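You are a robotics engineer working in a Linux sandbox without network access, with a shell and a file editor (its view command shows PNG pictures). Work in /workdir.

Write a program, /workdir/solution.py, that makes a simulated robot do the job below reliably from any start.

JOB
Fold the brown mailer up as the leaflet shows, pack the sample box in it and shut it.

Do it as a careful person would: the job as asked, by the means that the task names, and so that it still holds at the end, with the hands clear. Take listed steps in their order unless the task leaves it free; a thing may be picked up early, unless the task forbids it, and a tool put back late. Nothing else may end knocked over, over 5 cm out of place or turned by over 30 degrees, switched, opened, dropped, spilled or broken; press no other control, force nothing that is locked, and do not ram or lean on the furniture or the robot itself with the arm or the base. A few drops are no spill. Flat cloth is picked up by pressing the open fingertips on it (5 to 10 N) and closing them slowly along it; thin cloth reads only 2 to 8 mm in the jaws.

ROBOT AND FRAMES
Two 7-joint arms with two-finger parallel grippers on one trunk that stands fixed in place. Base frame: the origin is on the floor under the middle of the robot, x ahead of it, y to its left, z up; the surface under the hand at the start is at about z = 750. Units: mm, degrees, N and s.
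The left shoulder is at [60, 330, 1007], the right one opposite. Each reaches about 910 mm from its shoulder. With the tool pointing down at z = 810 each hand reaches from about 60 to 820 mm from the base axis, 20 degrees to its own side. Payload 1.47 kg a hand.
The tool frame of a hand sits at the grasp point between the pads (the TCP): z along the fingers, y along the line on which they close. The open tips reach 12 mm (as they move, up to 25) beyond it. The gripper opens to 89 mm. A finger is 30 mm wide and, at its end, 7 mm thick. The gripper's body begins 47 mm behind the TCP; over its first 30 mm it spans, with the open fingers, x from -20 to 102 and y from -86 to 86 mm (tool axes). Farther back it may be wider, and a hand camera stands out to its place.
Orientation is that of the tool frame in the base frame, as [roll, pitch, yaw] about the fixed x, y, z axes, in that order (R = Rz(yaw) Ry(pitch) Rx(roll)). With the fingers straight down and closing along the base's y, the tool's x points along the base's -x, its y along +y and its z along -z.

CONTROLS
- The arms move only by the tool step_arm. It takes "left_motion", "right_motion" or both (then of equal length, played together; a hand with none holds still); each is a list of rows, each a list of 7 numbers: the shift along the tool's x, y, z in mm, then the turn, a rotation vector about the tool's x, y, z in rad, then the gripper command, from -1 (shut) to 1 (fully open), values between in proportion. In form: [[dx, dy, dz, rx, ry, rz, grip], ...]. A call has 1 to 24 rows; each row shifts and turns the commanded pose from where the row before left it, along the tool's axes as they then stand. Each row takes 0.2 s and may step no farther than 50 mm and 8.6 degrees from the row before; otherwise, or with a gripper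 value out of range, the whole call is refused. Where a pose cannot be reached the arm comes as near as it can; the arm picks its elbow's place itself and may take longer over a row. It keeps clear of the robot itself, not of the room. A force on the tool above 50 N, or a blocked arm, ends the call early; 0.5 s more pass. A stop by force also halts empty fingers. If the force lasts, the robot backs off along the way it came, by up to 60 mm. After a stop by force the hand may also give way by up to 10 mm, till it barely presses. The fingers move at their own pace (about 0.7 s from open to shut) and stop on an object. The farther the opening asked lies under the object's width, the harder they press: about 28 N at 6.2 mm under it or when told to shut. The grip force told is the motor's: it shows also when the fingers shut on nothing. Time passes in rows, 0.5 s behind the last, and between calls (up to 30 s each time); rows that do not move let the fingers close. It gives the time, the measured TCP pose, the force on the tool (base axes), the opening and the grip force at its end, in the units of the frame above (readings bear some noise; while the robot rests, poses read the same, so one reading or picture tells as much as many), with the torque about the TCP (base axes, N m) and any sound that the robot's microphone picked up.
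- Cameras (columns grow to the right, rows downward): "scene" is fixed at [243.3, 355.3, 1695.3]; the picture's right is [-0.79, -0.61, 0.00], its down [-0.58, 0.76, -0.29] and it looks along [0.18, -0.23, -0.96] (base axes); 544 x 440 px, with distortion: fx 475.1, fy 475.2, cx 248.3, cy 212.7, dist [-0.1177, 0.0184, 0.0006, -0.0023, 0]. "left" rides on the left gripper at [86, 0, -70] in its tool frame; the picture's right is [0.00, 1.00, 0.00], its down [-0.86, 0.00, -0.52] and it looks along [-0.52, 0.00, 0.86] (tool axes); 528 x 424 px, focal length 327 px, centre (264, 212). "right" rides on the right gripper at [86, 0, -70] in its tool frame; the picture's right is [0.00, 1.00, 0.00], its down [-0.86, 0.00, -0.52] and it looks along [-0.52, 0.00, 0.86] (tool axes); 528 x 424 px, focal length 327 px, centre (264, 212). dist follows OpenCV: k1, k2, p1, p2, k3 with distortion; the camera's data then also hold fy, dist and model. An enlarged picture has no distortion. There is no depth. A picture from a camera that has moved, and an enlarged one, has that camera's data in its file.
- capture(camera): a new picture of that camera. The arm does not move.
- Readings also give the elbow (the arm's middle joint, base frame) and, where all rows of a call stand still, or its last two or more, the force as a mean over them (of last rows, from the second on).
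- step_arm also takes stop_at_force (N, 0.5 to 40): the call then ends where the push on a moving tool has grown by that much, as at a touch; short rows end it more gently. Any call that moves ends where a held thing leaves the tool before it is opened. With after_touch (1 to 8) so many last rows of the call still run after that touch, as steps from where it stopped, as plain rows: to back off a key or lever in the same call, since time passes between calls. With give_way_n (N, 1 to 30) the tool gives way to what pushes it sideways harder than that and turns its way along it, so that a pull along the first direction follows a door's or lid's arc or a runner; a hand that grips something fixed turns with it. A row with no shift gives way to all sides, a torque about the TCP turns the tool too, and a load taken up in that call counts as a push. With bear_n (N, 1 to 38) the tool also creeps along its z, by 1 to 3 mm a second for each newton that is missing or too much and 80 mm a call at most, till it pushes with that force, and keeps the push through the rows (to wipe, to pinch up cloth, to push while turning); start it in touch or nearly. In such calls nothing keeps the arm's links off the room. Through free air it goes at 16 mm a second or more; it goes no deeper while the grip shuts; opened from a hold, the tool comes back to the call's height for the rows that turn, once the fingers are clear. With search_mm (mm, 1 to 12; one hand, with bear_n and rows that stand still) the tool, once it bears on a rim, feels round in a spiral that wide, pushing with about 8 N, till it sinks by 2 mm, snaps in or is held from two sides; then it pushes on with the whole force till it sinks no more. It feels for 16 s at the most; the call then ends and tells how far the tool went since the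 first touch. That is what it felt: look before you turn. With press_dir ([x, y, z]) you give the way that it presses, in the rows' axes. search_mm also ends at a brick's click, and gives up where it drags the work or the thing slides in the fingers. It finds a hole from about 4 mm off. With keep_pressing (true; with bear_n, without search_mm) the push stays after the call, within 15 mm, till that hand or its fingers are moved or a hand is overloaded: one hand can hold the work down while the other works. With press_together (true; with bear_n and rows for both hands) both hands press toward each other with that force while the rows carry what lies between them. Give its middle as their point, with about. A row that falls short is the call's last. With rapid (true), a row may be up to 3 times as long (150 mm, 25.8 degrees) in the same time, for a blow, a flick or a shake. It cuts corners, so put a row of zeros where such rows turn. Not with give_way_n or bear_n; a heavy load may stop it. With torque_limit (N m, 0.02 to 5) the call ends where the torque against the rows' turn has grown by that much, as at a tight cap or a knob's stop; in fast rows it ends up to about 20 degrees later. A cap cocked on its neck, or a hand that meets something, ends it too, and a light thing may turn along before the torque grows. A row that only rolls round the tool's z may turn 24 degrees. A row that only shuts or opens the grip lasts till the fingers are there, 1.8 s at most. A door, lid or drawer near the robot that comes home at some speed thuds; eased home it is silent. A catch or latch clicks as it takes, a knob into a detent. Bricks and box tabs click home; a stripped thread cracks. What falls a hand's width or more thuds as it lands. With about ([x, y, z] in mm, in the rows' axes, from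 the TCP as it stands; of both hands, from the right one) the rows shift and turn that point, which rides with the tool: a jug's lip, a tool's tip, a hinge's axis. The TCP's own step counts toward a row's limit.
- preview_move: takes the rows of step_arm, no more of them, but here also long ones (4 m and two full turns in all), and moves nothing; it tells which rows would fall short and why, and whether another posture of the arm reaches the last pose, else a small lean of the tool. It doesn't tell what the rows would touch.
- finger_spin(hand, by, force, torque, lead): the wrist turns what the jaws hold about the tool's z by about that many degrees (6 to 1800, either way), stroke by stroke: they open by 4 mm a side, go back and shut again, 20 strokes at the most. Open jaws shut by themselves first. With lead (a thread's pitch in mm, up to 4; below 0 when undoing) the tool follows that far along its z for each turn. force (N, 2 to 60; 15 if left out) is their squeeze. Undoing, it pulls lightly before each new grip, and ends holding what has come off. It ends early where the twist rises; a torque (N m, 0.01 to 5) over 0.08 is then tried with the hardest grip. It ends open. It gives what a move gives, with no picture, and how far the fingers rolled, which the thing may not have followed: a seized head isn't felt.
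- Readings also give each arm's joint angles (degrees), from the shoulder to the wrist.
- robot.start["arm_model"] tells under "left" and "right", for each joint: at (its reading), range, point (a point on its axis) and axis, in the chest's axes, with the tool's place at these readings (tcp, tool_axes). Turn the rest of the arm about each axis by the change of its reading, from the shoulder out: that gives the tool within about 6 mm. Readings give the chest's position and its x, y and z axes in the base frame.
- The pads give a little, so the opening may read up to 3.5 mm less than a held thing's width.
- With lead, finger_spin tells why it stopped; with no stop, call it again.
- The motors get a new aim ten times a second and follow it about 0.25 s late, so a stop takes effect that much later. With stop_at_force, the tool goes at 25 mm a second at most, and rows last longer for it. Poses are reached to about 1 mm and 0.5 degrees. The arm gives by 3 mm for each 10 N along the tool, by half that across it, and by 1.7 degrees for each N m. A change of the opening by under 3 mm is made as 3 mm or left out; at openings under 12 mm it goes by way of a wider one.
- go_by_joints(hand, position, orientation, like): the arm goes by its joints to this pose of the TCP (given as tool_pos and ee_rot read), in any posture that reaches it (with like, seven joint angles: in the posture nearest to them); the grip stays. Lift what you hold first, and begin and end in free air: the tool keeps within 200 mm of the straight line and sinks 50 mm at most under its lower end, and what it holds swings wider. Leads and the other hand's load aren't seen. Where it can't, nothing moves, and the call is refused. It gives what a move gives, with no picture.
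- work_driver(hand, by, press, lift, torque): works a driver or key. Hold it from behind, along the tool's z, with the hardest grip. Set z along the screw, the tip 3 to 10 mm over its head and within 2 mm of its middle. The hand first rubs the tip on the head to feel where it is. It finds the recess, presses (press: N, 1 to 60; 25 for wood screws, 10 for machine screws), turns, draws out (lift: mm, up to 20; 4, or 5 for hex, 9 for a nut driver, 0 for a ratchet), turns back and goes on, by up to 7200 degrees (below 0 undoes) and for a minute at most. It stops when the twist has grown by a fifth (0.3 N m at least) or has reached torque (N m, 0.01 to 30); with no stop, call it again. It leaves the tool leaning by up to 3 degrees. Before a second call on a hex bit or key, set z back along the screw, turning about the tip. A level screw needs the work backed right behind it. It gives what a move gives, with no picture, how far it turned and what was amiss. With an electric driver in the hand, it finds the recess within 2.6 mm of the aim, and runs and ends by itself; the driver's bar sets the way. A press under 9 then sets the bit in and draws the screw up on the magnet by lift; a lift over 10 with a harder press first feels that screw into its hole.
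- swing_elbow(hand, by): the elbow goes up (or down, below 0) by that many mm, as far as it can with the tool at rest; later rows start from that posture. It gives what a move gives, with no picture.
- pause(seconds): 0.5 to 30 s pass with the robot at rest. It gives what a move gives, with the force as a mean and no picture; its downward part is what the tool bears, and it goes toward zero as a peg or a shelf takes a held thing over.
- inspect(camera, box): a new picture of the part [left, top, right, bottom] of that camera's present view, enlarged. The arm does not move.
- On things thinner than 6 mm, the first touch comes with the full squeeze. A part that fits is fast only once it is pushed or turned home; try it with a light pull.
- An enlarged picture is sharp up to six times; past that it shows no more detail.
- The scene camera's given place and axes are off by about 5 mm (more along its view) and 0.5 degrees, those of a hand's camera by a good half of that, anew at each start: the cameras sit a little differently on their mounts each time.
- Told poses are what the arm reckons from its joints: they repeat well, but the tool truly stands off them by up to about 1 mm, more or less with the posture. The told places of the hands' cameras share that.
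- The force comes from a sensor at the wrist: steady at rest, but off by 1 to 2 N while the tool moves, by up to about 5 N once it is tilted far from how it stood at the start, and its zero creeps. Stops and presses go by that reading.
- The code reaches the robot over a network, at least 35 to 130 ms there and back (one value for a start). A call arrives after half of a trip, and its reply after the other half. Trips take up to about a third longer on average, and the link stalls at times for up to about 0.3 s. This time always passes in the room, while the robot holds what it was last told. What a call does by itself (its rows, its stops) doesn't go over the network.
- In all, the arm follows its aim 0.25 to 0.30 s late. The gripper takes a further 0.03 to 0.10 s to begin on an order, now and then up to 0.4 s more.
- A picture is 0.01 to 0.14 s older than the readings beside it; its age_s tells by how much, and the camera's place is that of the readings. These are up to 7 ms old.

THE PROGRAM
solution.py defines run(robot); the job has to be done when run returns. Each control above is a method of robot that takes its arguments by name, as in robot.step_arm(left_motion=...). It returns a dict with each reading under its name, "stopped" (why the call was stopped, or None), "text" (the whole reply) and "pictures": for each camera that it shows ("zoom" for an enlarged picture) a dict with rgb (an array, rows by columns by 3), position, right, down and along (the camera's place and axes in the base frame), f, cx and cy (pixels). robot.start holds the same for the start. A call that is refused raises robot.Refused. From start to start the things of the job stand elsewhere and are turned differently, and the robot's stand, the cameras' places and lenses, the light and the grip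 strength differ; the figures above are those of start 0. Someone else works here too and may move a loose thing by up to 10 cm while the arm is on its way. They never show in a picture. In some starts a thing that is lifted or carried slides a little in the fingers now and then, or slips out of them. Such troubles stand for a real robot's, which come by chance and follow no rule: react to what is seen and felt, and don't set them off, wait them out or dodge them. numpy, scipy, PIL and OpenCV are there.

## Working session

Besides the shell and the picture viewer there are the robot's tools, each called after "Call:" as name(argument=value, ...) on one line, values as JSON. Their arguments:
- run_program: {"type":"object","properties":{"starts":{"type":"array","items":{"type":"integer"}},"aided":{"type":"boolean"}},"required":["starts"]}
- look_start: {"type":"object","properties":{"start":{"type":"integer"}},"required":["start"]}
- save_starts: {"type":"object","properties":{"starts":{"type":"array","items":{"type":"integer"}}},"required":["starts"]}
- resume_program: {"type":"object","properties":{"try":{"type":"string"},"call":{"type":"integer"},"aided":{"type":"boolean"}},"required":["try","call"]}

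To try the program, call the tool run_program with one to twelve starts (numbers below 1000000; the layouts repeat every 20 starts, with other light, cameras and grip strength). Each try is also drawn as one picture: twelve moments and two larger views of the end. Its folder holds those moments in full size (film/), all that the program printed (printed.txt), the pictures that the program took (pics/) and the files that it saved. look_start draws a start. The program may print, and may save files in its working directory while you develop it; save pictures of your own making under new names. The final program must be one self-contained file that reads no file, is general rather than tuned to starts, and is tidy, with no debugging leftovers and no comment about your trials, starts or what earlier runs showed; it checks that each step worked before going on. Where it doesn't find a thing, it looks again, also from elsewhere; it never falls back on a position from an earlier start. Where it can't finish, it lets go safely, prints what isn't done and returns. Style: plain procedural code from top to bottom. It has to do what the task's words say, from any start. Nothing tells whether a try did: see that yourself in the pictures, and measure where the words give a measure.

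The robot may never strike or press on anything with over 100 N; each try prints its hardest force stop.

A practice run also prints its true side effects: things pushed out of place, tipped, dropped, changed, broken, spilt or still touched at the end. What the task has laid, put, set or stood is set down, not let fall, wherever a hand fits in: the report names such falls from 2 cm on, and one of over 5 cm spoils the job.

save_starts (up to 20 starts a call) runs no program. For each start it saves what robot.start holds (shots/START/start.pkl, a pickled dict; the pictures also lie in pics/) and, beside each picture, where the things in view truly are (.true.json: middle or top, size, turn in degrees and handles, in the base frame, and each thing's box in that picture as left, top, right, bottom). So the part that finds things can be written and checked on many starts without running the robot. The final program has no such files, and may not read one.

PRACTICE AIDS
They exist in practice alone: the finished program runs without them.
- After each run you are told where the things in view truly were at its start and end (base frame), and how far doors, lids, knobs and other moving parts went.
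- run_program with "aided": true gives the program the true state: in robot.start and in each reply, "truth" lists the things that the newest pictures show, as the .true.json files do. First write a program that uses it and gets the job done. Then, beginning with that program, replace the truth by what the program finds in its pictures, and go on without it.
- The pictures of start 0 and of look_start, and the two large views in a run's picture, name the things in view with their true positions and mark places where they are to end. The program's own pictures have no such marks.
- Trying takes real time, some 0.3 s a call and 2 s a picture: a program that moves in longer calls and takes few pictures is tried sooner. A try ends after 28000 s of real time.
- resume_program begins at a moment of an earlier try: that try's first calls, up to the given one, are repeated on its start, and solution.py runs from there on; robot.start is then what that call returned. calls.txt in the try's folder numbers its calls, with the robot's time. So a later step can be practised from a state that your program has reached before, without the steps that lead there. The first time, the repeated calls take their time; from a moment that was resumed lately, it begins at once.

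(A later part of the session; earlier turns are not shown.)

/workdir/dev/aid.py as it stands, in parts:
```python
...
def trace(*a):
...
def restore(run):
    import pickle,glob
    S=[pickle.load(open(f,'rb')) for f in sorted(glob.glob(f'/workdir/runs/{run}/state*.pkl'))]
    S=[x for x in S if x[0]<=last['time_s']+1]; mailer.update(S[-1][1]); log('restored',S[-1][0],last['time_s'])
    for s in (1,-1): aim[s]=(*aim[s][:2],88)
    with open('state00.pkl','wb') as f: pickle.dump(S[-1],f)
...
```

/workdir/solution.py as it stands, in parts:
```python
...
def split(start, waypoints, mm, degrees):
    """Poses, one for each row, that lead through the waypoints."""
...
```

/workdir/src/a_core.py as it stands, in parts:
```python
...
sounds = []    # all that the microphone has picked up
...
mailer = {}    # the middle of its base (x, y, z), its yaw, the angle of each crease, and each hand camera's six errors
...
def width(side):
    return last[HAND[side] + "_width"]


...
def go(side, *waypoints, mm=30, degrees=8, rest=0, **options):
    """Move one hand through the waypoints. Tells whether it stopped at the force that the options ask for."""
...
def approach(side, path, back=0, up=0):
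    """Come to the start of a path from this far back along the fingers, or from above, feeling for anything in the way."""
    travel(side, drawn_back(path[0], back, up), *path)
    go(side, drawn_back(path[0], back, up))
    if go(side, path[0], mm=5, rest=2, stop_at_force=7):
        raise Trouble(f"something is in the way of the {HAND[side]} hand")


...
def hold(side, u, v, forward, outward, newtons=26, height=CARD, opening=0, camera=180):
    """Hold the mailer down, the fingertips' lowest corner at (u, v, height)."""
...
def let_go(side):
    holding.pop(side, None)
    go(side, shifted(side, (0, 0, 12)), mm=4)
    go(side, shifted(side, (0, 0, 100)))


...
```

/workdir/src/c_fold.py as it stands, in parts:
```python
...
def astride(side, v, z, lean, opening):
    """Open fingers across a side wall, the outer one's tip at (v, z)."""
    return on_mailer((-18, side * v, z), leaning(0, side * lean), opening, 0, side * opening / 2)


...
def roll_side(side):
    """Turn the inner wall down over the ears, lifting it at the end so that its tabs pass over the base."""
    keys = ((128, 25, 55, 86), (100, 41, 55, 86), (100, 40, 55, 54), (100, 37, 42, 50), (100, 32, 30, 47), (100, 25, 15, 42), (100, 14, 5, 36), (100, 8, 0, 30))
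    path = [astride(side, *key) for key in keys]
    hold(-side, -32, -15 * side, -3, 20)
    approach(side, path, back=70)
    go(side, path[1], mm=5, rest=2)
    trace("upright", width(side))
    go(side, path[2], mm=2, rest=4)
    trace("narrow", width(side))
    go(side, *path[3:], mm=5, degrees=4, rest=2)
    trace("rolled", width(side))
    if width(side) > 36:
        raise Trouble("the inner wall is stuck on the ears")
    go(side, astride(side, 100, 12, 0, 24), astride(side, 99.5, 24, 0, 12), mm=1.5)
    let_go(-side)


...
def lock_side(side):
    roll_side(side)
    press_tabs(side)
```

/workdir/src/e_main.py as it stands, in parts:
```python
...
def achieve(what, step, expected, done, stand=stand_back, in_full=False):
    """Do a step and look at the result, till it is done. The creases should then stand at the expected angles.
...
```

```bash
cd /workdir && cat src/b_tplace.py; dev/at 084_start98
```

```text
# ---------------------------------------------------------------- the sample box

def locate_sample():
    for attempt in range(3):
        views = survey(attempt)
        sample = find_sample(views)
        if sample:
            return sample, views
    raise Trouble("the sample box is not to be found")


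def with_sample(point, bearing, opening=44):
    """The waypoint at which the middle of the held sample box's underside is at a point; its opening may be a wider one."""
    return *placed(point + vec(0, 0, 10), leaning(0, 0, bearing), 44)[:2], opening


def reach_sample(sample, path):
    """Bring the open fingers round the sample box on the table, after a closer look at it."""
    at = lambda height: with_sample(vec(*sample[0], mailer["z"] + height), (sample[1] + 20) % 180 - 20, 85)
    travel(-1, at(140), at(0), *path)
    go(-1, at(120), rest=3)
    sample = find_sample([picture(-1)], sample[0])
    if not sample:
        raise Trouble("the sample box has gone")
    go(-1, at(120), at(20))
    if go(-1, at(0), mm=5, rest=1, stop_at_force=6):
        raise Trouble("a finger came down on the sample box")


def carry_sample(path):
    """Grip the sample box that lies between the fingers, carry it along a path and set it down."""
    gripped = lambda: 47 < width(-1) < 55
    set_opening(-1, 44)
    for waypoint in [shifted(-1, (0, 0, 15)), *path]:
        if gripped():
            go(-1, waypoint, mm=15, degrees=5, rest=1)
    trace("carried", width(-1))
    if not gripped():
        raise Trouble("the sample box is not in the fingers")
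    touch_down(-1, 65)
    trace("set down", fingertip(-1))
    set_opening(-1, 62)
    go(-1, shifted(-1, (0, 0, 70)), mm=10)


def park_sample():
    """Set the sample box aside, out of the way of the blank and the hands."""
    for _ in range(5):
        sample, views = locate_sample()
        if sample[0][1] < -385:
            return
        free = mapped(views + survey(1), "table") | (np.linalg.norm(MAP - sample[0], axis=-1) < 85)
        free = cv2.erode(cv2.medianBlur(free.astype(np.uint8), 5), np.ones((39, 33))) > 0
        spots = MAP[free & (MAP[..., 1] < -405)]
        if not len(spots):
            raise Trouble("there is no room to set the sample box aside")
        spot = spots[np.argmin(np.linalg.norm(spots - vec(400, -410), axis=1))]
        path = [with_sample(vec(*spot, mailer["z"] + 12), 90)]
        try:
            reach_sample(sample, path)
            carry_sample(path)
        except Trouble as trouble:
            recover(trouble)
    raise Trouble("the sample box could not be set aside")


# ---------------------------------------------------------------- bringing the blank in front of the robot

TURNING_POINT = 45                                      # how far behind the base's middle the blank balances
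ENDS = {0: 221.7, 90: 212.7, 180: 154.7, 270: 212.7}    # the bearing of each of its four ends -> its distance
HAND_OUTLINE = vec(*[(x * 15, y * 34, 18) for x in (-1, 1) for y in (-1, 1)],
                   *[(x * 20, y * 75, -37) for x in (-1, 1) for y in (-1, 1)], (109, 0, -68), (-58, 0, -85))


def at_end(end, camera, place, gap=0.0, height=0.0):
    """Both fingers' narrow sides at an end of the blank, when its turning point is at place (x, y, yaw)."""
    outward = vec(cos(place[2] + end), sin(place[2] + end), 0)
    point = vec(*place[:2], mailer["z"] + height) + (ENDS[end] + gap) * outward
    if end % 180:
        point -= TURNING_POINT * vec(cos(place[2]), sin(place[2]), 0)
    return placed(point, leaning(*-2 * outward[:2], place[2] + end + camera), 53, -15 * cos(camera))


def leaflet_foot(views, table_edge):
    """For each y of the map, how far ahead the table is clear of the leaflet."""
    white = np.any([cv2.morphologyEx(mapped([view], "white").astype(np.uint8), cv2.MORPH_OPEN, np.ones((3, 3))) for view in views], axis=0)
    return minimum_filter1d(np.where(white & (MAP[..., 0] > table_edge + 330), MAP[..., 0], 1000).min(axis=0), 7)


def clearance(points, foot):
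    """How far the nearest of some points stays from the leaflet, which leans back from its foot."""
    return (np.interp(points[:, 1], MAP[0, :, 1], foot) + 0.45 * (points[:, 2] - mailer["z"]) - points[:, 0]).min()


def list_strokes(start, turning_x, goal_x):
    """Ways to slide the blank toward its place, best first: the end for each hand, and the stations."""
    options = []
    for end in ENDS:
        bearing = wrap(start[2] + end)
        for part in (1, 0.6, 0.3) if 25 < bearing < 155 else ():
            yaw = start[2] + part * np.clip(-start[2], 35 - bearing, 145 - bearing)
            stations = [start, vec(min(start[0], turning_x), *start[1:]), vec(turning_x, 0, yaw), vec(goal_x if abs(yaw) < 5 else turning_x, 0, yaw)]
            options.append((abs(yaw), {1: end, -1: (end + 180) % 360}, stations))
        push = -vec(cos(bearing), sin(bearing), 0)
        weighted = push[:2] * (5, 1)    # there is less room along x than along y
        gain = weighted @ (vec(turning_x, 0) - start[:2]) / (weighted @ push[:2])
        if gain > 30:
            options += [(1000 - gain, {side: end}, [start, start + min(gain, 140) * push]) for side in HAND]
    return [option[1:] for option in sorted(options, key=lambda option: option[0])]


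def grip_cost(side, end, camera, places, table_edge, foot, margin):
    """How awkward it is for a hand to follow an end of the blank; infinite if it cannot, or would meet the leaflet."""
    path = [at_end(end, camera, place, 6 if number else 15) for number, place in enumerate(places)]
    outlines = [position + HAND_OUTLINE @ rotation.T for position, rotation, _ in path]
    if outlines[0][:4, 0].max() < table_edge + 8 or clearance(np.vstack(outlines), foot) < margin:
        return np.inf
    return posture_for(side, [overhead(side, path[0]), *path])[0]


def plan_stroke(strokes, table_edge, foot):
    """The first stroke that is within reach and spares the leaflet: each hand's end and camera bearing, and the blank's places."""
    for margin, (ends, stations) in itertools.product((12, 2, -10, -24), strokes):
        places = [first + part * (second - first) for first, second in zip(stations, stations[1:])
                  for part in np.linspace(0, 1, 2 + int(np.linalg.norm((second - first) * (1, 1, 4)) / 5))]
        some = places[::8] + places[-1:]
        gaps = [clearance(corners({**mailer, "x": x - TURNING_POINT * cos(yaw), "y": y - TURNING_POINT * sin(yaw), "yaw": yaw}), foot) for x, y, yaw in some]
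        if min(gaps) < min(gaps[0] - 4, 2):
            continue
        grips = {}
        for side, end in ends.items():
            cost, camera = min((grip_cost(side, end, camera, some, table_edge, foot, margin), camera) for camera in (0, 180))
            if cost < np.inf:
                grips[side] = end, camera
        if len(grips) == len(ends):
            return grips, places
    raise Trouble("the hands cannot reach round the blank")


def slide_blank(grips, places):
    """Take the blank lightly between the fingers of both hands, end to end, and slide it along."""
    height = lambda side: fingertip(side, -15 * cos(grips[side][1]))[2] - mailer["z"]
    for side in sorted(grips, key=lambda side: side * (aim[side][0][1] - at_end(*grips[side], places[0])[0][1])):
        travel(side, *[at_end(*grips[side], place, 12) for place in places[::8] + places[-1:]])
    for side, grip in grips.items():
        go(side, at_end(*grip, places[0], 15, 40))
        go(side, at_end(*grip, places[0], 15, 7), mm=10, rest=1)
        touch_down(side, 16)
    table = {side: height(side) for side in grips}
    trace("landed", vec(*table.values()))
    if np.ptp(list(table.values())) > 2:
        raise Trouble("a finger came down on the blank")
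    level = {side: table[side] + 1 for side in grips}

    def move(steps, lift=0, **options):
        go_together({side: [at_end(*grip, place, gap, level[side] + lift) for place, gap in steps + steps[-1:] * 2]
                     for side, grip in grips.items()}, **options)

    def squeeze(place):
        return np.mean([(force(side) - at_rest[side]) @ vec(cos(place[2] + end), sin(place[2] + end), 0) for side, (end, _) in grips.items()])

    move([(places[0], 15)])
    at_rest = {side: force(side) for side in grips}
    move([(places[0], gap) for gap in np.linspace(12, 0, 6)])
    gap = 0
    while len(grips) == 2 and squeeze(places[0]) < 1.5 and gap > -3.5:
        gap -= 0.7
        move([(places[0], gap)])
    for first in range(0, len(places), 6):
        stretch = places[first:first + 6]
        move([(place, gap) for place in stretch], stop_at_force=12)
        for side in grips:
            table[side] += 0.5 * (force(side)[2] - at_rest[side][2] > 2)
            level[side] += 0.7 * (table[side] + 1.4 - height(side))
        if len(grips) == 2:
            gap += np.clip(0.25 * (squeeze(stretch[-1]) - 3), -0.6, 0.6)
            if gap < -4.5:
                raise Trouble("the blank is not between the fingers")
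    trace("slid", gap)
    for lift in (0, 15, 55, 100):
        move([(places[-1], 6)], lift)
    mailer["z"] += np.mean(list(table.values()))


def choose_place(table_edge, foot):
    """The x at which the blank is to lie and by how much it may be off, and the x at which there is room to turn it."""
    room = lambda right, left: foot[(MAP[0, :, 1] > right) & (MAP[0, :, 1] < left)].min()
    nearest, farthest = table_edge + 127, room(-100, 100) - 277
    slack = np.clip((farthest - nearest) / 2, 5, 9)
    goal_x = max(min(420, farthest - slack), nearest + slack)
    return goal_x, slack, min(goal_x + TURNING_POINT, room(min(mailer["y"], 0) - 150, max(mailer["y"], 0) + 150) - 245)


def place_blank():
    """Bring the blank squarely in front of the robot, its lid pointing away."""
    misses, from_afar = 0, survey(1)
    for _ in range(12):
        views = survey(misses)
        keep(views)
        if not find_blank(views):
            misses += 1
            continue
        compare(0)
        table_edge = MAP[mapped(views, "table").sum(axis=1) > 30, 0, 0].min()
        foot = leaflet_foot(views + from_afar, table_edge)
        goal_x, slack, turning_x = choose_place(table_edge, foot)
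        trace("plan", table_edge, foot[175:226].min(), goal_x, turning_x, vec(mailer["x"], mailer["y"], mailer["yaw"]))
        start = vec(mailer["x"] + TURNING_POINT * cos(mailer["yaw"]), mailer["y"] + TURNING_POINT * sin(mailer["yaw"]), wrap(mailer["yaw"]))
        try:
            if abs(mailer["x"] - goal_x) < slack and abs(mailer["y"]) < 25 and abs(wrap(mailer["yaw"])) < 5:
                calibrate()
                return
            slide_blank(*plan_stroke(list_strokes(start, turning_x, goal_x + TURNING_POINT), table_edge, foot))
        except Trouble as trouble:
            recover(trouble)
    raise Trouble("the blank could not be brought in front of the robot")
/workdir/runs/084_start98 01:41 02:82 03:115 05:176 06:199 07:213 08:251 09:283 10:320 11:357 12:389 13:434 14:483 15:524 16:566 17:594 18:623 19:652 20:684 21:728
```

```bash
cd /workdir && grep -n -E "STEP|stop|rolled|narrow|upright|pinched|pushed|top" runs/084_start98/log.txt | cut -c1-260; cat dev/aid.py | head -90
```

```text
20:259s STEP crease the back wall d0,-0,0,-0||R-4.1,-1.4,0.2
26:345s STEP crease the front wall d15,-0,41,1 tilt45|F=1 B=44|R-4.0,-1.6,0.2
30:401s STEP tip the blank onto its base d16,0,41,1 tilt45|F=37 B=44|R-4.4,-1.5,0.5
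33:432s STEP fold the front wall up d-0,0,0,1|F=36|R-4.0,-1.6,0.4
35:  ! stopped in row 4 (right hand): the held thing left the tool; the commanded pose is now the measured one
37:526s STEP fold the back wall up d-0,0,0,0|F=92 lFE=-32 rFE=-32|L0.6,0.6,0.2 R-3.7,-1.4,0.5
40:614s STEP fold the left ears in d0,0,1,0|lFE=-32 lBE=-35 rFE=-32 rBE=-35|L0.7,0.6,0.2 R-3.7,-1.4,0.5
44:714s STEP fold the right ears in d-0,-0,1,1|lFE=97 lBE=97 rFE=-32|L0.7,0.6,0.4 R-4.1,-1.7,0.2
48:815s STEP set the walls upright d0,0,1,1|lFE=96 lBE=97 rFE=97 rBE=96|R-4.4,-1.5,0.3
52:873s STEP raise the left side d-0,0,1,0|lFE=96 lBE=97 rFE=97 rBE=96|L0.9,0.4,0.2 R-4.7,-1.2,0.7
56:  ! stopped in row 10 (left hand): the held thing left the tool; the commanded pose is now the measured one
59:971s STEP raise the right side d0,0,0,1|lO=50 lW=44 lI=17 lFE=96 lBE=97 rFE=97 rBE=96|R-4.3,-1.0,0.9
62:  ! stopped in row 3 (right hand): the held thing left the tool; the commanded pose is now the measured one
63:  ! stopped in row 3 (right hand): the held thing left the tool; the commanded pose is now the measured one
67:1078s STEP lock the left side d0,-0,0,1|lO=50 lW=44 lI=17 lFE=96 lBE=97 rO=52 rW=54 rI=2 rFE=97|R-4.2,-1.3,1.0
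68:1108s upright 88.4 d0,-0,0,1|F=91 B=88 lO=86 lW=43 lI=16 lFE=96 lBE=97 rO=52 rI=2 rFE=97 rBE=96|L0.3,1.5,-0.8 R-2.3,-0.2,23.8
69:1112s narrow 54.3 d0,-0,0,1|F=91 B=88 lO=88 lW=43 lI=16 lFE=97 lBE=97 rO=52 rI=2 rFE=97 rBE=96|L0.9,1.8,0.8 R-2.2,-0.2,23.8
70:1116s rolled 28.8 d0,-0,0,1|F=91 B=88 lO=90 lW=99 lI=58 lFE=94 lBE=93 rO=52 rI=2 rFE=97 rBE=96|L1.0,-0.1,2.5 R-2.1,-0.1,23.8
71:  ! stopped in row 13 (left hand): the held thing left the tool; the commanded pose is now the measured one
72:1132s pinched 9.2 d0,-0,1,1|F=91 B=88 lO=90 lW=70 lI=110 lFE=90 lBE=90 rI=1 rFE=97|R-1.6,-0.3,0.9
73:1136s pushed d0,-0,0,1|F=91 B=88 lO=90 lW=70 lI=110 lFE=90 lBE=90 rI=1 rFE=97|L-6.5,8.6,29.0 R-1.6,-0.6,0.9
76:1146s top d0,-0,0,1|F=91 B=88 lO=90 lW=88 lI=92 lFE=90 lBE=90 rI=1 rFE=97|L-4.8,4.0,19.8 R-1.8,-0.3,0.8
78:1160s STEP lock the right side d-0,-0,0,1|lO=90 lW=87 lI=92 lFE=90 lBE=90 rO=51 rW=54 rI=1 rFE=97|R-3.8,-0.8,0.5
79:1191s upright 88.0 d1,-0,0,1|F=91 B=88 lO=90 lW=87 lI=93 lFE=90 lBE=90 rO=87 rW=54 rI=1 rFE=97 rBE=96|L-0.6,1.3,24.9 R-4.3,-2.1,0.3
80:1195s narrow 53.7 d1,-0,0,1|F=91 B=88 lO=90 lW=87 lI=93 lFE=90 lBE=90 rO=89 rW=54 rI=1 rFE=97 rBE=96|L-0.5,1.4,24.9 R-4.7,-1.6,2.1
81:1200s rolled 31.7 d1,-0,0,1|F=91 B=88 lO=90 lW=87 lI=93 lFE=90 lBE=90 rO=90 rW=99 rI=55 rFE=94 rBE=93|L0.3,2.0,25.1 R0.1,0.0,3.7
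82:  ! stopped in row 13 (left hand): the force on the tool passed its limit at 50 N (the readings are from after the stop); the commanded pose is now the measured one
83:1215s pinched 9.2 d1,-1,1,-0 tilt1|F=91 lW=87 lI=93 lFE=90 rO=90 rW=70 rI=110 rFE=90 rBE=90|
84:1219s pushed d2,-0,0,-0|F=91 B=88 lW=87 lI=93 rO=90 rW=71 rI=109 rFE=90 rBE=90|R-6.4,-6.6,24.9
87:1229s top d2,-0,0,-0|F=91 lW=87 lI=93 lFE=90 rO=90 rW=90 rI=90 rFE=90 rBE=90|R-5.8,-4.9,21.9
89:1243s STEP fold the left wing in d0,0,0,1|lO=90 lW=87 lI=93 lFE=90 rO=90 rW=89 rI=90 rFE=90 rBE=90|L0.9,0.3,0.0 R-3.5,-0.9,0.5
92:1324s STEP fold the right wing in d0,-0,0,1|Lid=-2 lO=90 lW=87 lI=93 lFE=90 lBE=90 lG=97 rO=90 rW=89 rI=90 rFE=90|L0.8,0.4,0.2 R-3.8,-0.9,0.5
95:1405s STEP fold the tuck flap over d-0,0,0,1|Lid=-2 lO=90 lW=87 lI=93 lFE=90 lG=97 rO=90 rW=89 rI=90 rFE=90 rBE=90 rG=97|L0.8,0.2,0.2 R-3.7,-0.5,0.8
96:1430s pinched 3.3 d1,0,0,1|F=91 B=89 Lid=-2 lO=90 lW=86 lI=93 lFE=90 lBE=90 lG=97 rW=89 rFE=90 rG=97|L-0.3,1.1,17.3 R0.1,-0.5,1.3
98:1468s STEP put the sample box in d0,-1,0,1|T=62 lO=90 lW=86 lI=93 lFE=90 lBE=90 lG=96 rO=90 rW=89 rI=90 rFE=90 rBE=90 rG=97|L0.9,0.3,0.1 R-3.5,-1.1,0.8
107:1519s STEP shut the lid d0,-1,0,1|T=62 lO=90 lW=86 lI=93 lFE=90 lBE=90 lG=96 rO=90 rW=89 rI=90 rFE=90 rBE=90 rG=97|L0.8,0.3,0.1 R-3.1,-0.7,0.4
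import builtins
np.set_printoptions(precision=1,suppress=True,linewidth=200)
TRUTH={}
SHORT={'front wall':'F','back wall':'B','lid':'Lid','tuck flap':'T'}
for s_,c_ in (('left','l'),('right','r')):
    for n_,k_ in (('outer wall','O'),('wall top','W'),('inner wall','I'),('front ear','FE'),('back ear','BE'),('wing','G')): SHORT[s_+' '+n_]=c_+k_
FRESH=[]
_noted=noted
def noted(reply):
    if reply.get('truth'):
        FRESH[:]=[t['name'].replace('brown mailer ','').replace('lid wing','wing') for t in reply['truth']]
        for t in reply['truth']: TRUTH[t['name'].replace('brown mailer ','').replace('lid wing','wing')]=t
    for l in reply.get('text','').split('\n'):
        if l and not l.startswith(('time_s','left_','right_','chest','left joints allow','right joints allow','stopped','stops so far','taken','picture','truth','scene','left','right','zoom')): log('   ~',l[:150])
    if 'left_joint angles' in reply:
        with open('joints.txt','a') as f: builtins.print(reply['time_s'],*[' '.join('%.0f'%x for x in reply[h+k])+' |' for h in ('left','right') for k in ('_tool_pos','_joint angles','_elbow')],file=f)
    return _noted(reply)
def log(*a):
    with open('log.txt','a') as f: builtins.print(*[round(float(x),1) if isinstance(x,(float,np.floating)) else x for x in a],file=f)
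SHOW=set()
def trace(*a):
    if a[0]=='stop':
        if 'as much as was asked' not in str(a[1]): log('  !',str(a[1])[:170])
        return
    t=TRUTH.get('brown mailer'); s=''
    if t:
        d=in_mailer(vec(*t['centre']))
        s=f"d{d[0]:.0f},{d[1]:.0f},{d[2]-1:.0f},{wrap(t['yaw']+90-mailer['yaw']):.0f}{' tilt%d'%t['tilt'] if t['tilt'] else ''}|"+' '.join(f"{v}={TRUTH[k]['now']:.0f}" for k,v in SHORT.items() if k in FRESH and abs(TRUTH[k]['now'])>=1 and (not SHOW or v in SHOW))
    f=' '.join(HAND[h][0].upper()+','.join('%.1f'%x for x in force(h)) for h in (1,-1) if np.linalg.norm(force(h))>.8)
    log('%.0fs'%last['time_s'],*a,s+'|'+f)
def true_pose():
    t=TRUTH['brown mailer']; mailer.update(x=t['centre'][0],y=t['centre'][1],z=750,yaw=wrap(t['yaw']+90)); mailer.update({k:TRUTH[k]['now'] for k in PANELS if k in TRUTH})
def snap(cam): return noted(robot.capture(camera=cam))['pictures'][cam]
def begin(r):
    global robot,machine
    robot=machine=r; noted(r.start); mailer.update(dict.fromkeys(PANELS,0.0),x=420,y=0,z=750,yaw=0)
    import pickle; r.start.setdefault('arm_model',pickle.load(open('/workdir/shots/10/start.pkl','rb'))['arm_model'])
    if 'left_tool_pos' not in r.start: wait(.5)
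    for s in (1,-1): aim[s]=(*measured(s), 0 if width(s)<2 else width(s))
KEPT=[0]
def keep(views,expected=None):
    import pickle
    KEPT[0]+=1
    with open('look%02d.pkl'%KEPT[0],'wb') as f: pickle.dump(dict(views=[{k:v for k,v in w.items() if k in('rgb','position','right','down','along','f','cx','cy','side')} for w in views],expected=expected,mailer=dict(mailer),truth=dict(TRUTH),fresh=list(FRESH),time=last['time_s']),f)
def restore(run):
    import pickle,glob
    S=[pickle.load(open(f,'rb')) for f in sorted(glob.glob(f'/workdir/runs/{run}/state*.pkl'))]
    S=[x for x in S if x[0]<=last['time_s']+1]; mailer.update(S[-1][1]); log('restored',S[-1][0],last['time_s'])
    for s in (1,-1): aim[s]=(*aim[s][:2],88)
    with open('state00.pkl','wb') as f: pickle.dump(S[-1],f)
def compare(count):
    import pickle
    with open('state%02d.pkl'%KEPT[0],'wb') as f: pickle.dump((last['time_s'],dict(mailer)),f)
    t=TRUTH.get('brown mailer'); s=''
    if t:
        d=in_mailer(vec(*t['centre'])); s=f"d{d[0]:.1f},{d[1]:.1f},{d[2]-1:.1f},{wrap(t['yaw']+90-mailer['yaw']):.1f} "
    log('%.0fs look%02d'%(last['time_s'],KEPT[0]),count,s+' '.join(f"{v}={mailer[k]:.0f}"+(f"/{TRUTH[k]['now']:.0f}" if k in FRESH else '') for k,v in SHORT.items() if abs(mailer[k])>2.5 or k in FRESH and abs(TRUTH[k]['now'])>2.5))
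do_job=run
```

```bash
cd /workdir && python - <<'E'
import re
s=open('src/c_fold.py').read()
s=s.replace("""    hold(-side, -32, -15 * side, -3, 20)
    approach(side, path, back=70)""","""    hold(-side, -32, -15 * side, -3, 20, 16)
    approach(side, path, back=70)""")
s=s.replace("""    go(side, astride(side, 100, 12, 0, 24), astride(side, 99.5, 24, 0, 12), mm=1.5)
    let_go(-side)""","""    go(side, astride(side, 100, 12, 0, 24), astride(side, 99.5, 24, 0, 12), mm=1.5)
    trace("lifted", width(side))
    let_go(-side)""")
open('src/c_fold.py','w').write(s)
E
dev/mk <<'E'
restore('084_start98')
side=-1;hand='right'
sounds.clear()
rolled = {hand + " outer wall": 90, hand + " wall top": 90, hand + " inner wall": 90}
achieve(f"lock the {hand} side", lambda: lock_side(side), {"back wall": 88, **rolled}, lambda: mailer[hand + " outer wall"] > 80 and "click" in sounds, in_full=True)
E
cat dev/mk; ls runs | tail -15
```

```text
#!/bin/bash
# usage: dev/mk < body-of-run   (builds a dev solution.py)
cd /workdir; { cat src/a_core.py src/b_*.py src/c_*.py src/d_*.py src/e_*.py 2>/dev/null; cat dev/aid.py; echo "def run(r):"; echo "    begin(r)"; echo "    try:"; sed 's/^/        /'; echo "    except Trouble as e: log('TROUBLE',e); trace('end')"; } > solution.py; python -m py_compile solution.py
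079_start87
080_start87
081_start87
082_start87
083_start87
084_start88
084_start89
084_start90
084_start91
084_start93
084_start94
084_start95
084_start96
084_start97
084_start98
```

Call:
resume_program(try="084_start98", call=524, aided=true)

```text
start 98: the program ran to its end; ended at 1239 s after 40 calls; force stops 0; side effects: none; picture: runs/085_start98/film.png
truly, at the start (base frame, mm): brown mailer middle [593.0, 237.0, 751.0], turned -26.0 degrees; sample box middle [523.0, -159.0, 763.0], turned -91.0 degrees; brown mailer inside top [595.0, 241.0, 753.0], turned -26.0 degrees; brown mailer left inner wall middle [428.0, 319.0, 751.0], turned to 0.0 degrees (shut 90.0, open 0.0); brown mailer left front ear middle [450.0, 217.0, 751.0], turned to -0.0 degrees (shut 90.0, open 0.0); brown mailer left wall top middle [455.0, 306.0, 751.0], turned to 0.0 degrees (shut 90.0, open 0.0); brown mailer left outer wall middle [481.0, 293.0, 751.0], turned to -0.0 degrees (shut 90.0, open 0.0); brown mailer left back ear middle [523.0, 364.0, 751.0], turned to 0.0 degrees (shut 90.0, open 0.0); brown mailer front wall middle [557.0, 163.0, 751.0], turned to 0.0 degrees (shut 90.0, open 0.0); brown mailer back wall middle [630.0, 312.0, 751.0], turned to -0.0 degrees (shut 90.0, open 0.0); brown mailer left lid wing middle [572.0, 433.0, 751.0], turned to 0.0 degrees (shut 90.0, open 0.0); brown mailer right front ear middle [664.0, 111.0, 751.0], turned to -0.0 degrees (shut 90.0, open 0.0)
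truly, at the end (base frame, mm): brown mailer middle [491.0, 0.0, 751.0], turned -90.0 degrees; sample box middle [423.0, -414.0, 763.0], turned -90.0 degrees; brown mailer inside top [495.0, 0.0, 753.0], turned -90.0 degrees; brown mailer left lid wing middle [548.0, 107.0, 861.0], turned to 0.1 degrees (shut 90.0, open 0.0); brown mailer right lid wing middle [549.0, -106.0, 861.0], turned to 0.0 degrees (shut 90.0, open 0.0); brown mailer tuck flap middle [549.0, 0.0, 937.0], turned to -0.0 degrees (shut 90.0, open 0.0); brown mailer left wall top middle [490.0, 95.0, 805.0], turned to 86.6 degrees (shut 90.0, open 0.0); brown mailer right wall top middle [491.0, -95.0, 805.0], turned to 88.5 degrees (shut 90.0, open 0.0); brown mailer lid middle [548.0, 0.0, 859.0], turned to 0.3 degrees (shut 90.0, open 0.0); brown mailer left outer wall middle [490.0, 99.0, 778.0], turned to 89.5 degrees (shut 90.0, open 0.0); brown mailer right outer wall middle [491.0, -98.0, 778.0], turned to 89.5 degrees (shut 90.0, open 0.0); brown mailer left inner wall middle [490.0, 92.0, 779.0], turned to 92.6 degrees (shut 90.0, open 0.0); brown mailer right inner wall middle [491.0, -91.0, 779.0], turned to 90.7 degrees (shut 90.0, open 0.0); brown mailer front wall middle [435.0, 0.0, 778.0], turned to 90.7 degrees (shut 90.0, open 0.0); brown mailer back wall middle [548.0, 0.0, 778.0], turned to 89.4 degrees (shut 90.0, open 0.0)
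truly, parts that move: brown mailer left inner wall turns from 90 (shut) to 0 (open) degrees: 0 at the start, 0 to 110.1 on the way, 92.6 at the end; brown mailer left front ear turns from 90 (shut) to 0 (open) degrees: -0 at the start, -63 to 161.8 on the way, 89.5 at the end; brown mailer left wall top turns from 90 (shut) to 0 (open) degrees: 0 at the start, -0.7 to 98.6 on the way, 86.6 at the end; brown mailer left outer wall turns from 90 (shut) to 0 (open) degrees: -0 at the start, -0 to 90.5 on the way, 89.5 at the end; brown mailer left back ear turns from 90 (shut) to 0 (open) degrees: 0 at the start, -63.3 to 163.1 on the way, 89.5 at the end; brown mailer front wall turns from 90 (shut) to 0 (open) degrees: 0 at the start, 0 to 156.1 on the way, 90.7 at the end; brown mailer back wall turns from 90 (shut) to 0 (open) degrees: -0 at the start, -0 to 157.4 on the way, 89.4 at the end; brown mailer left lid wing turns from 90 (shut) to 0 (open) degrees: 0 at the start, 0 to 0.5 on the way, 0.1 at the end
```

```bash
cd /workdir && cat runs/085_start98/log.txt | cut -c1-200; for f in runs/084_start*/log.txt; do grep -h -A1 "rolled" $f | grep -E "row|rolled" | cut -c1-60,120-200; done | head -60
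```

```text
restored 1159.7 1159.7
1160s STEP lock the right side d-0,-0,0,1|lO=90 lW=87 lI=92 lFE=90 lBE=90 rO=51 rW=54 rI=1 rFE=97|R-3.8,-0.8,0.5
1188s upright 88.0 d1,-0,0,1|F=91 B=88 lO=90 lW=87 lI=93 lFE=90 lBE=90 rO=88 rW=54 rI=1 rFE=97 rBE=96|L0.1,1.8,12.9 R-4.5,-1.6,0.2
1191s narrow 54.3 d1,-0,0,1|F=91 B=88 lO=90 lW=87 lI=93 lFE=90 lBE=90 rO=89 rW=54 rI=1 rFE=97 rBE=96|L0.1,1.8,12.9 R-4.5,-1.6,2.1
  ! stopped in row 17 (right hand): the held thing left the tool; the commanded pose is now the measured one
1203s rolled 28.8 d1,-0,0,1|F=91 B=88 lO=90 lW=87 lI=93 lFE=90 lBE=90 rO=90 rW=99 rI=57 rFE=94 rBE=92|L-0.6,0.8,13.0 R0.9,-2.4,4.8
1206s lifted 13.2 d-0,-0,0,-0|F=91 B=89 lO=90 lW=87 lI=93 lFE=90 lBE=90 rO=89 rW=71 rI=102 rFE=90 rBE=90|L-1.3,2.7,14.9 R0.3,-2.4,-3.9
1211s pinched 9.7 d1,1,1,-0|F=91 B=88 lW=87 lI=93 rO=90 rW=75 rI=105 rFE=90 rBE=90|L0.7,0.5,-0.1 R-0.1,0.8,0.4
   ~ heard: click, click
1215s pushed d1,1,0,-0|F=91 B=89 lW=87 lI=93 rO=90 rW=80 rI=100 rFE=90 rBE=90|L0.8,0.5,-0.0 R-6.1,-5.9,24.9
1217s open d1,1,0,-0|F=91 B=89 lW=87 lI=93 rO=90 rW=81 rI=98 rFE=90 rBE=90|L0.7,0.5,0.0
1225s top d1,1,0,-0|F=91 B=89 lW=87 lI=93 rO=90 rW=89 rI=92 rFE=90 rBE=90|L0.7,0.5,0.0 R-4.7,-3.5,19.3
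1238s look01 453 d0.4,-0.2,0.0,0.2 F=90 B=89 lO=89/90 lW=90/87 lI=90/93 lFE=96/90 lBE=94/90 rO=89/90 rW=90/88 rI=90/91 rFE=96/90 rBE=93
976s rolled 28.9 d1,-1,-0,0|F=91 B=88 lO=90 lW=99 lI=58 lFE=,24.1
  ! stopped in row 13 (left hand): the held thing left the t
1058s rolled 29.7 d0,-1,-0,1|F=90 B=88 lO=90 lW=91 lI=88 lFE-0.5,-1.5,-0.3
1011s rolled 30.4 d1,1,-0,-1|F=90 B=88 lO=91 lW=99 lI=55 lFE,21.7
1091s rolled 29.6 d1,0,-0,-0|F=90 B=88 lO=90 lW=89 lI=90 lFE0.8,0.5,1.5
985s rolled 30.4 d1,-1,-0,0|F=91 B=88 lO=90 lW=99 lI=56 lFE=.2,23.9
  ! stopped in row 13 (left hand): the held thing left the t
1070s rolled 30.7 d1,-1,-0,0|F=91 B=88 lO=90 lW=88 lI=92 lFE1.4,-1.1,0.0
1006s rolled 30.0 d1,-1,-0,0|F=91 B=88 lO=90 lW=99 lI=56 lFE.8,24.4
1082s rolled 30.5 d1,-1,-0,0|F=91 B=88 lO=90 lW=88 lI=91 lFE0.2,-4.5,5.1
1041s rolled 30.8 d-1,-1,-1,-0|F=91 B=88 lO=90 lW=98 lI=57 l,0.6,25.0
  ! stopped in row 13 (left hand): the held thing left the t
1118s rolled 29.6 d-1,-1,-1,-0|F=91 B=88 lO=90 lW=91 lI=88 l5 R0.5,-3.6,4.2
1050s rolled 29.6 d0,-1,-0,-0|F=91 B=87 lO=90 lW=98 lI=57 lF0.2,24.8
1133s rolled 30.0 d1,-0,-0,-0|F=91 B=88 lO=90 lW=90 lI=89 lF R0.5,-2.9,4.3
1068s rolled 30.8 d1,1,-1,0|F=91 B=88 lO=90 lW=99 lI=55 lFE=,22.6
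1145s rolled 28.4 d1,1,-1,0|F=91 B=88 lO=90 lW=88 lI=91 lFE=.8,-0.2,0.5
  ! stopped in row 13 (right hand): the held thing left the 
1080s rolled 30.8 d0,1,-1,0|F=91 B=88 lO=90 lW=99 lI=55 lFE=1,0.9,22.3
1153s rolled 30.4 d-0,1,-1,0|F=91 B=88 lO=90 lW=89 lI=90 lFE-0.4,2.1,0.6
1056s rolled 30.1 d-0,1,-0,-1|F=91 B=88 lO=90 lW=99 lI=56 lF.0,22.9
  ! stopped in row 13 (left hand): the held thing left the t
1135s rolled 30.1 d1,1,-0,-1|F=91 B=88 lO=90 lW=87 lI=92 lFE-1.0,-0.1,1.0
  ! stopped in row 13 (right hand): the held thing left the 
1116s rolled 28.8 d0,-0,0,1|F=91 B=88 lO=90 lW=99 lI=58 lFE=,23.8
  ! stopped in row 13 (left hand): the held thing left the t
1200s rolled 31.7 d1,-0,0,1|F=91 B=88 lO=90 lW=87 lI=93 lFE=1,0.0,3.7
  ! stopped in row 13 (left hand): the force on the tool pas); the commanded pose is now the measured one
```

```bash
cd /workdir && sed -i 's/hold(-side, -32, -15 \* side, -3, 20, 16)/hold(-side, -32, -15 * side, -3, 20, 18)/' src/c_fold.py && dev/final && python - <<'E'
import ast,re
src=open('/workdir/solution.py').read()
t=ast.parse(src)
names=[n.name for n in t.body if isinstance(n,(ast.FunctionDef,ast.ClassDef))]+[x.id for n in t.body if isinstance(n,ast.Assign) for x in n.targets if isinstance(x,ast.Name)]
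for n in names:
    c=len(re.findall(r'\b'+n+r'\b',src))
    if c<2: print('unused',n)
# unused locals / params
for f in ast.walk(t):
    if isinstance(f,ast.FunctionDef):
        st={x.id for x in ast.walk(f) if isinstance(x,ast.Name) and isinstance(x.ctx,ast.Store)}|{a.arg for a in f.args.args}
        ld={x.id for x in ast.walk(f) if isinstance(x,ast.Name) and isinstance(x.ctx,ast.Load)}
        u=st-ld-{'_'}
        if u: print(f.name,u)
print(max(map(len,src.split('\n'))), sum(len(l)>140 for l in src.split('\n')), sum(len(l)>120 for l in src.split('\n')))
E
grep -n "keep" solution.py
```

```text
1287 solution.py
unused run
run {'machine'}
169 17 52
445:    """Roughly match the mailer's place and these creases to the pictures; in doubt keep what is expected."""
478:    keep = outer & (drop.max(axis=1) > 12) & (np.abs(offsets[best]) < reach)
479:    return first[keep], second[keep], part[keep, None], normal[keep], line[np.arange(len(best)), best][keep]
```

Call:
run_program(starts=[100,101,102,103,104,105,106,107,108,109], aided=false)

```text
start 100: the program ran to its end; ended at 1509 s after 681 calls; force stops 1, the hardest at 50 N; side effects: none; picture: runs/086_start100/film.png
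truly, at the start (base frame, mm): brown mailer middle [398.0, 281.0, 751.0], turned -93.0 degrees; sample box middle [438.0, -57.0, 763.0], turned -109.0 degrees; brown mailer inside top [402.0, 281.0, 753.0], turned -93.0 degrees; brown mailer right inner wall middle [389.0, 97.0, 751.0], turned to 0.0 degrees (shut 90.0, open 0.0); brown mailer right wall top middle [390.0, 127.0, 751.0], turned to 0.0 degrees (shut 90.0, open 0.0); brown mailer left inner wall middle [408.0, 465.0, 751.0], turned to 0.0 degrees (shut 90.0, open 0.0); brown mailer right back ear middle [474.0, 157.0, 751.0], turned to 0.0 degrees (shut 90.0, open 0.0); brown mailer left wall top middle [406.0, 436.0, 751.0], turned to 0.0 degrees (shut 90.0, open 0.0); brown mailer right outer wall middle [392.0, 156.0, 751.0], turned to -0.0 degrees (shut 90.0, open 0.0); brown mailer left outer wall middle [405.0, 406.0, 751.0], turned to -0.0 degrees (shut 90.0, open 0.0); brown mailer right lid wing middle [558.0, 166.0, 751.0], turned to 0.0 degrees (shut 90.0, open 0.0); brown mailer left front ear middle [323.0, 405.0, 751.0], turned to -0.0 degrees (shut 90.0, open 0.0); brown mailer left back ear middle [486.0, 396.0, 751.0], turned to 0.0 degrees (shut 90.0, open 0.0); brown mailer right front ear middle [310.0, 166.0, 751.0], turned to -0.0 degrees (shut 90.0, open 0.0); brown mailer left lid wing middle [569.0, 379.0, 751.0], turned to 0.0 degrees (shut 90.0, open 0.0); brown mailer back wall middle [481.0, 277.0, 751.0], turned to -0.0 degrees (shut 90.0, open 0.0)
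truly, at the end (base frame, mm): brown mailer left wall top middle [392.0, 94.0, 805.0], turned to 89.7 degrees (shut 90.0, open 0.0); brown mailer right wall top middle [397.0, -97.0, 805.0], turned to 88.8 degrees (shut 90.0, open 0.0); brown mailer left outer wall middle [392.0, 97.0, 778.0], turned to 89.5 degrees (shut 90.0, open 0.0); brown mailer left lid wing middle [392.0, 84.0, 783.0], turned to 95.4 degrees (shut 90.0, open 0.0); brown mailer right outer wall middle [397.0, -100.0, 778.0], turned to 89.5 degrees (shut 90.0, open 0.0); brown mailer right lid wing middle [397.0, -86.0, 783.0], turned to 96.9 degrees (shut 90.0, open 0.0); brown mailer left inner wall middle [392.0, 90.0, 779.0], turned to 89.5 degrees (shut 90.0, open 0.0); brown mailer right inner wall middle [397.0, -93.0, 779.0], turned to 90.4 degrees (shut 90.0, open 0.0); brown mailer lid middle [395.0, -2.0, 802.0], turned to 91.3 degrees (shut 90.0, open 0.0); brown mailer front wall middle [338.0, -3.0, 778.0], turned to 89.3 degrees (shut 90.0, open 0.0); brown mailer tuck flap middle [341.0, -3.0, 777.0], turned to 88.2 degrees (shut 90.0, open 0.0); brown mailer back wall middle [450.0, 0.0, 778.0], turned to 91.1 degrees (shut 90.0, open 0.0)
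truly, parts that move: brown mailer right inner wall turns from 90 (shut) to 0 (open) degrees: 0 at the start, -0.1 to 107.7 on the way, 90.4 at the end; brown mailer right wall top turns from 90 (shut) to 0 (open) degrees: 0 at the start, -0.8 to 98.8 on the way, 88.8 at the end; brown mailer left inner wall turns from 90 (shut) to 0 (open) degrees: 0 at the start, 0 to 108.1 on the way, 89.5 at the end; brown mailer right back ear turns from 90 (shut) to 0 (open) degrees: 0 at the start, -60.3 to 162 on the way, 89.5 at the end; brown mailer left wall top turns from 90 (shut) to 0 (open) degrees: 0 at the start, -0.8 to 98.4 on the way, 89.7 at the end; brown mailer right outer wall turns from 90 (shut) to 0 (open) degrees: -0 at the start, -0 to 90.7 on the way, 89.5 at the end; brown mailer left outer wall turns from 90 (shut) to 0 (open) degrees: -0 at the start, -0 to 90.6 on the way, 89.5 at the end; brown mailer right lid wing turns from 90 (shut) to 0 (open) degrees: 0 at the start, 0 to 161.7 on the way, 96.9 at the end
The mailer is folded, packed and shut.

start 101: the program ran to its end; ended at 1522 s after 681 calls; force stops 0; side effects: none; picture: runs/086_start101/film.png
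truly, at the start (base frame, mm): brown mailer middle [370.0, 182.0, 751.0], turned -87.0 degrees; sample box middle [372.0, -116.0, 763.0], turned 73.0 degrees; brown mailer inside top [374.0, 183.0, 753.0], turned -87.0 degrees; brown mailer left inner wall middle [361.0, 366.0, 751.0], turned to 0.0 degrees (shut 90.0, open 0.0); brown mailer left back ear middle [446.0, 306.0, 751.0], turned to 0.0 degrees (shut 90.0, open 0.0); brown mailer left wall top middle [362.0, 337.0, 751.0], turned to 0.0 degrees (shut 90.0, open 0.0); brown mailer right inner wall middle [380.0, -2.0, 751.0], turned to 0.0 degrees (shut 90.0, open 0.0); brown mailer right back ear middle [458.0, 67.0, 751.0], turned to 0.0 degrees (shut 90.0, open 0.0); brown mailer right wall top middle [378.0, 28.0, 751.0], turned to 0.0 degrees (shut 90.0, open 0.0); brown mailer left lid wing middle [530.0, 297.0, 751.0], turned to 0.0 degrees (shut 90.0, open 0.0); brown mailer left outer wall middle [364.0, 307.0, 751.0], turned to -0.0 degrees (shut 90.0, open 0.0); brown mailer right outer wall middle [377.0, 58.0, 751.0], turned to -0.0 degrees (shut 90.0, open 0.0); brown mailer right lid wing middle [541.0, 85.0, 751.0], turned to 0.0 degrees (shut 90.0, open 0.0); brown mailer right front ear middle [295.0, 59.0, 751.0], turned to -0.0 degrees (shut 90.0, open 0.0); brown mailer left front ear middle [282.0, 298.0, 751.0], turned to -0.0 degrees (shut 90.0, open 0.0); brown mailer back wall middle [453.0, 187.0, 751.0], turned to -0.0 degrees (shut 90.0, open 0.0)
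truly, at the end (base frame, mm): brown mailer left wall top middle [423.0, 95.0, 805.0], turned to 88.7 degrees (shut 90.0, open 0.0); brown mailer right wall top middle [428.0, -95.0, 805.0], turned to 87.1 degrees (shut 90.0, open 0.0); brown mailer left outer wall middle [423.0, 99.0, 778.0], turned to 89.5 degrees (shut 90.0, open 0.0); brown mailer left lid wing middle [423.0, 85.0, 783.0], turned to 94.7 degrees (shut 90.0, open 0.0); brown mailer right outer wall middle [428.0, -98.0, 778.0], turned to 89.5 degrees (shut 90.0, open 0.0); brown mailer right lid wing middle [428.0, -85.0, 783.0], turned to 96.5 degrees (shut 90.0, open 0.0); brown mailer left inner wall middle [423.0, 91.0, 779.0], turned to 90.5 degrees (shut 90.0, open 0.0); brown mailer right inner wall middle [428.0, -91.0, 779.0], turned to 92.1 degrees (shut 90.0, open 0.0); brown mailer lid middle [426.0, 0.0, 802.0], turned to 91.3 degrees (shut 90.0, open 0.0); brown mailer front wall middle [369.0, -1.0, 778.0], turned to 89.3 degrees (shut 90.0, open 0.0); brown mailer tuck flap middle [372.0, -1.0, 777.0], turned to 88.2 degrees (shut 90.0, open 0.0); brown mailer back wall middle [482.0, 2.0, 778.0], turned to 91.1 degrees (shut 90.0, open 0.0)
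truly, parts that move: brown mailer left inner wall turns from 90 (shut) to 0 (open) degrees: 0 at the start, 0 to 108.6 on the way, 90.5 at the end; brown mailer left back ear turns from 90 (shut) to 0 (open) degrees: 0 at the start, -61.5 to 160.1 on the way, 89.5 at the end; brown mailer left wall top turns from 90 (shut) to 0 (open) degrees: 0 at the start, -0.7 to 98.7 on the way, 88.7 at the end; brown mailer right inner wall turns from 90 (shut) to 0 (open) degrees: 0 at the start, 0 to 107.8 on the way, 92.1 at the end; brown mailer right back ear turns from 90 (shut) to 0 (open) degrees: 0 at the start, -61.5 to 159 on the way, 89.5 at the end; brown mailer right wall top turns from 90 (shut) to 0 (open) degrees: 0 at the start, -0.6 to 98.8 on the way, 87.1 at the end; brown mailer left lid wing turns from 90 (shut) to 0 (open) degrees: 0 at the start, 0 to 158.7 on the way, 94.7 at the end; brown mailer left outer wall turns from 90 (shut) to 0 (open) degrees: -0 at the start, -0 to 90.5 on the way, 89.5 at the end
The mailer is folded, packed and shut.

start 102: the program ran to its end; ended at 1438 s after 663 calls; force stops 0; side effects: none; picture: runs/086_start102/film.png
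truly, at the start (base frame, mm): brown mailer middle [349.0, 30.0, 751.0], turned -91.0 degrees; sample box middle [508.0, -225.0, 763.0], turned 160.0 degrees; brown mailer inside top [353.0, 29.0, 753.0], turned -91.0 degrees; brown mailer left back ear middle [432.0, 148.0, 751.0], turned to 0.0 degrees (shut 90.0, open 0.0); brown mailer left lid wing middle [516.0, 134.0, 751.0], turned to 0.0 degrees (shut 90.0, open 0.0); brown mailer left outer wall middle [350.0, 155.0, 751.0], turned to -0.0 degrees (shut 90.0, open 0.0); brown mailer left wall top middle [351.0, 184.0, 751.0], turned to 0.0 degrees (shut 90.0, open 0.0); brown mailer left inner wall middle [351.0, 214.0, 751.0], turned to 0.0 degrees (shut 90.0, open 0.0); brown mailer back wall middle [432.0, 29.0, 751.0], turned to -0.0 degrees (shut 90.0, open 0.0); brown mailer lid middle [514.0, 28.0, 751.0], turned to -0.0 degrees (shut 90.0, open 0.0); brown mailer left front ear middle [269.0, 150.0, 751.0], turned to -0.0 degrees (shut 90.0, open 0.0); brown mailer tuck flap middle [591.0, 27.0, 751.0], turned to -0.0 degrees (shut 90.0, open 0.0); brown mailer front wall middle [266.0, 30.0, 751.0], turned to 0.0 degrees (shut 90.0, open 0.0); brown mailer right lid wing middle [514.0, -78.0, 751.0], turned to 0.0 degrees (shut 90.0, open 0.0); brown mailer right inner wall middle [347.0, -155.0, 751.0], turned to 0.0 degrees (shut 90.0, open 0.0); brown mailer right back ear middle [430.0, -91.0, 751.0], turned to 0.0 degrees (shut 90.0, open 0.0)
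truly, at the end (base frame, mm): brown mailer left wall top middle [395.0, 91.0, 805.0], turned to 87.0 degrees (shut 90.0, open 0.0); brown mailer right wall top middle [390.0, -99.0, 805.0], turned to 87.0 degrees (shut 90.0, open 0.0); brown mailer left outer wall middle [396.0, 95.0, 778.0], turned to 89.5 degrees (shut 90.0, open 0.0); brown mailer left lid wing middle [395.0, 80.0, 783.0], turned to 97.4 degrees (shut 90.0, open 0.0); brown mailer right outer wall middle [390.0, -102.0, 778.0], turned to 89.5 degrees (shut 90.0, open 0.0); brown mailer right lid wing middle [390.0, -89.0, 783.0], turned to 96.2 degrees (shut 90.0, open 0.0); brown mailer left inner wall middle [395.0, 87.0, 779.0], turned to 92.2 degrees (shut 90.0, open 0.0); brown mailer right inner wall middle [390.0, -95.0, 779.0], turned to 92.2 degrees (shut 90.0, open 0.0); brown mailer lid middle [393.0, -4.0, 802.0], turned to 91.3 degrees (shut 90.0, open 0.0); brown mailer front wall middle [336.0, -2.0, 778.0], turned to 89.3 degrees (shut 90.0, open 0.0); brown mailer tuck flap middle [339.0, -2.0, 777.0], turned to 88.2 degrees (shut 90.0, open 0.0); brown mailer back wall middle [449.0, -6.0, 778.0], turned to 91.2 degrees (shut 90.0, open 0.0)
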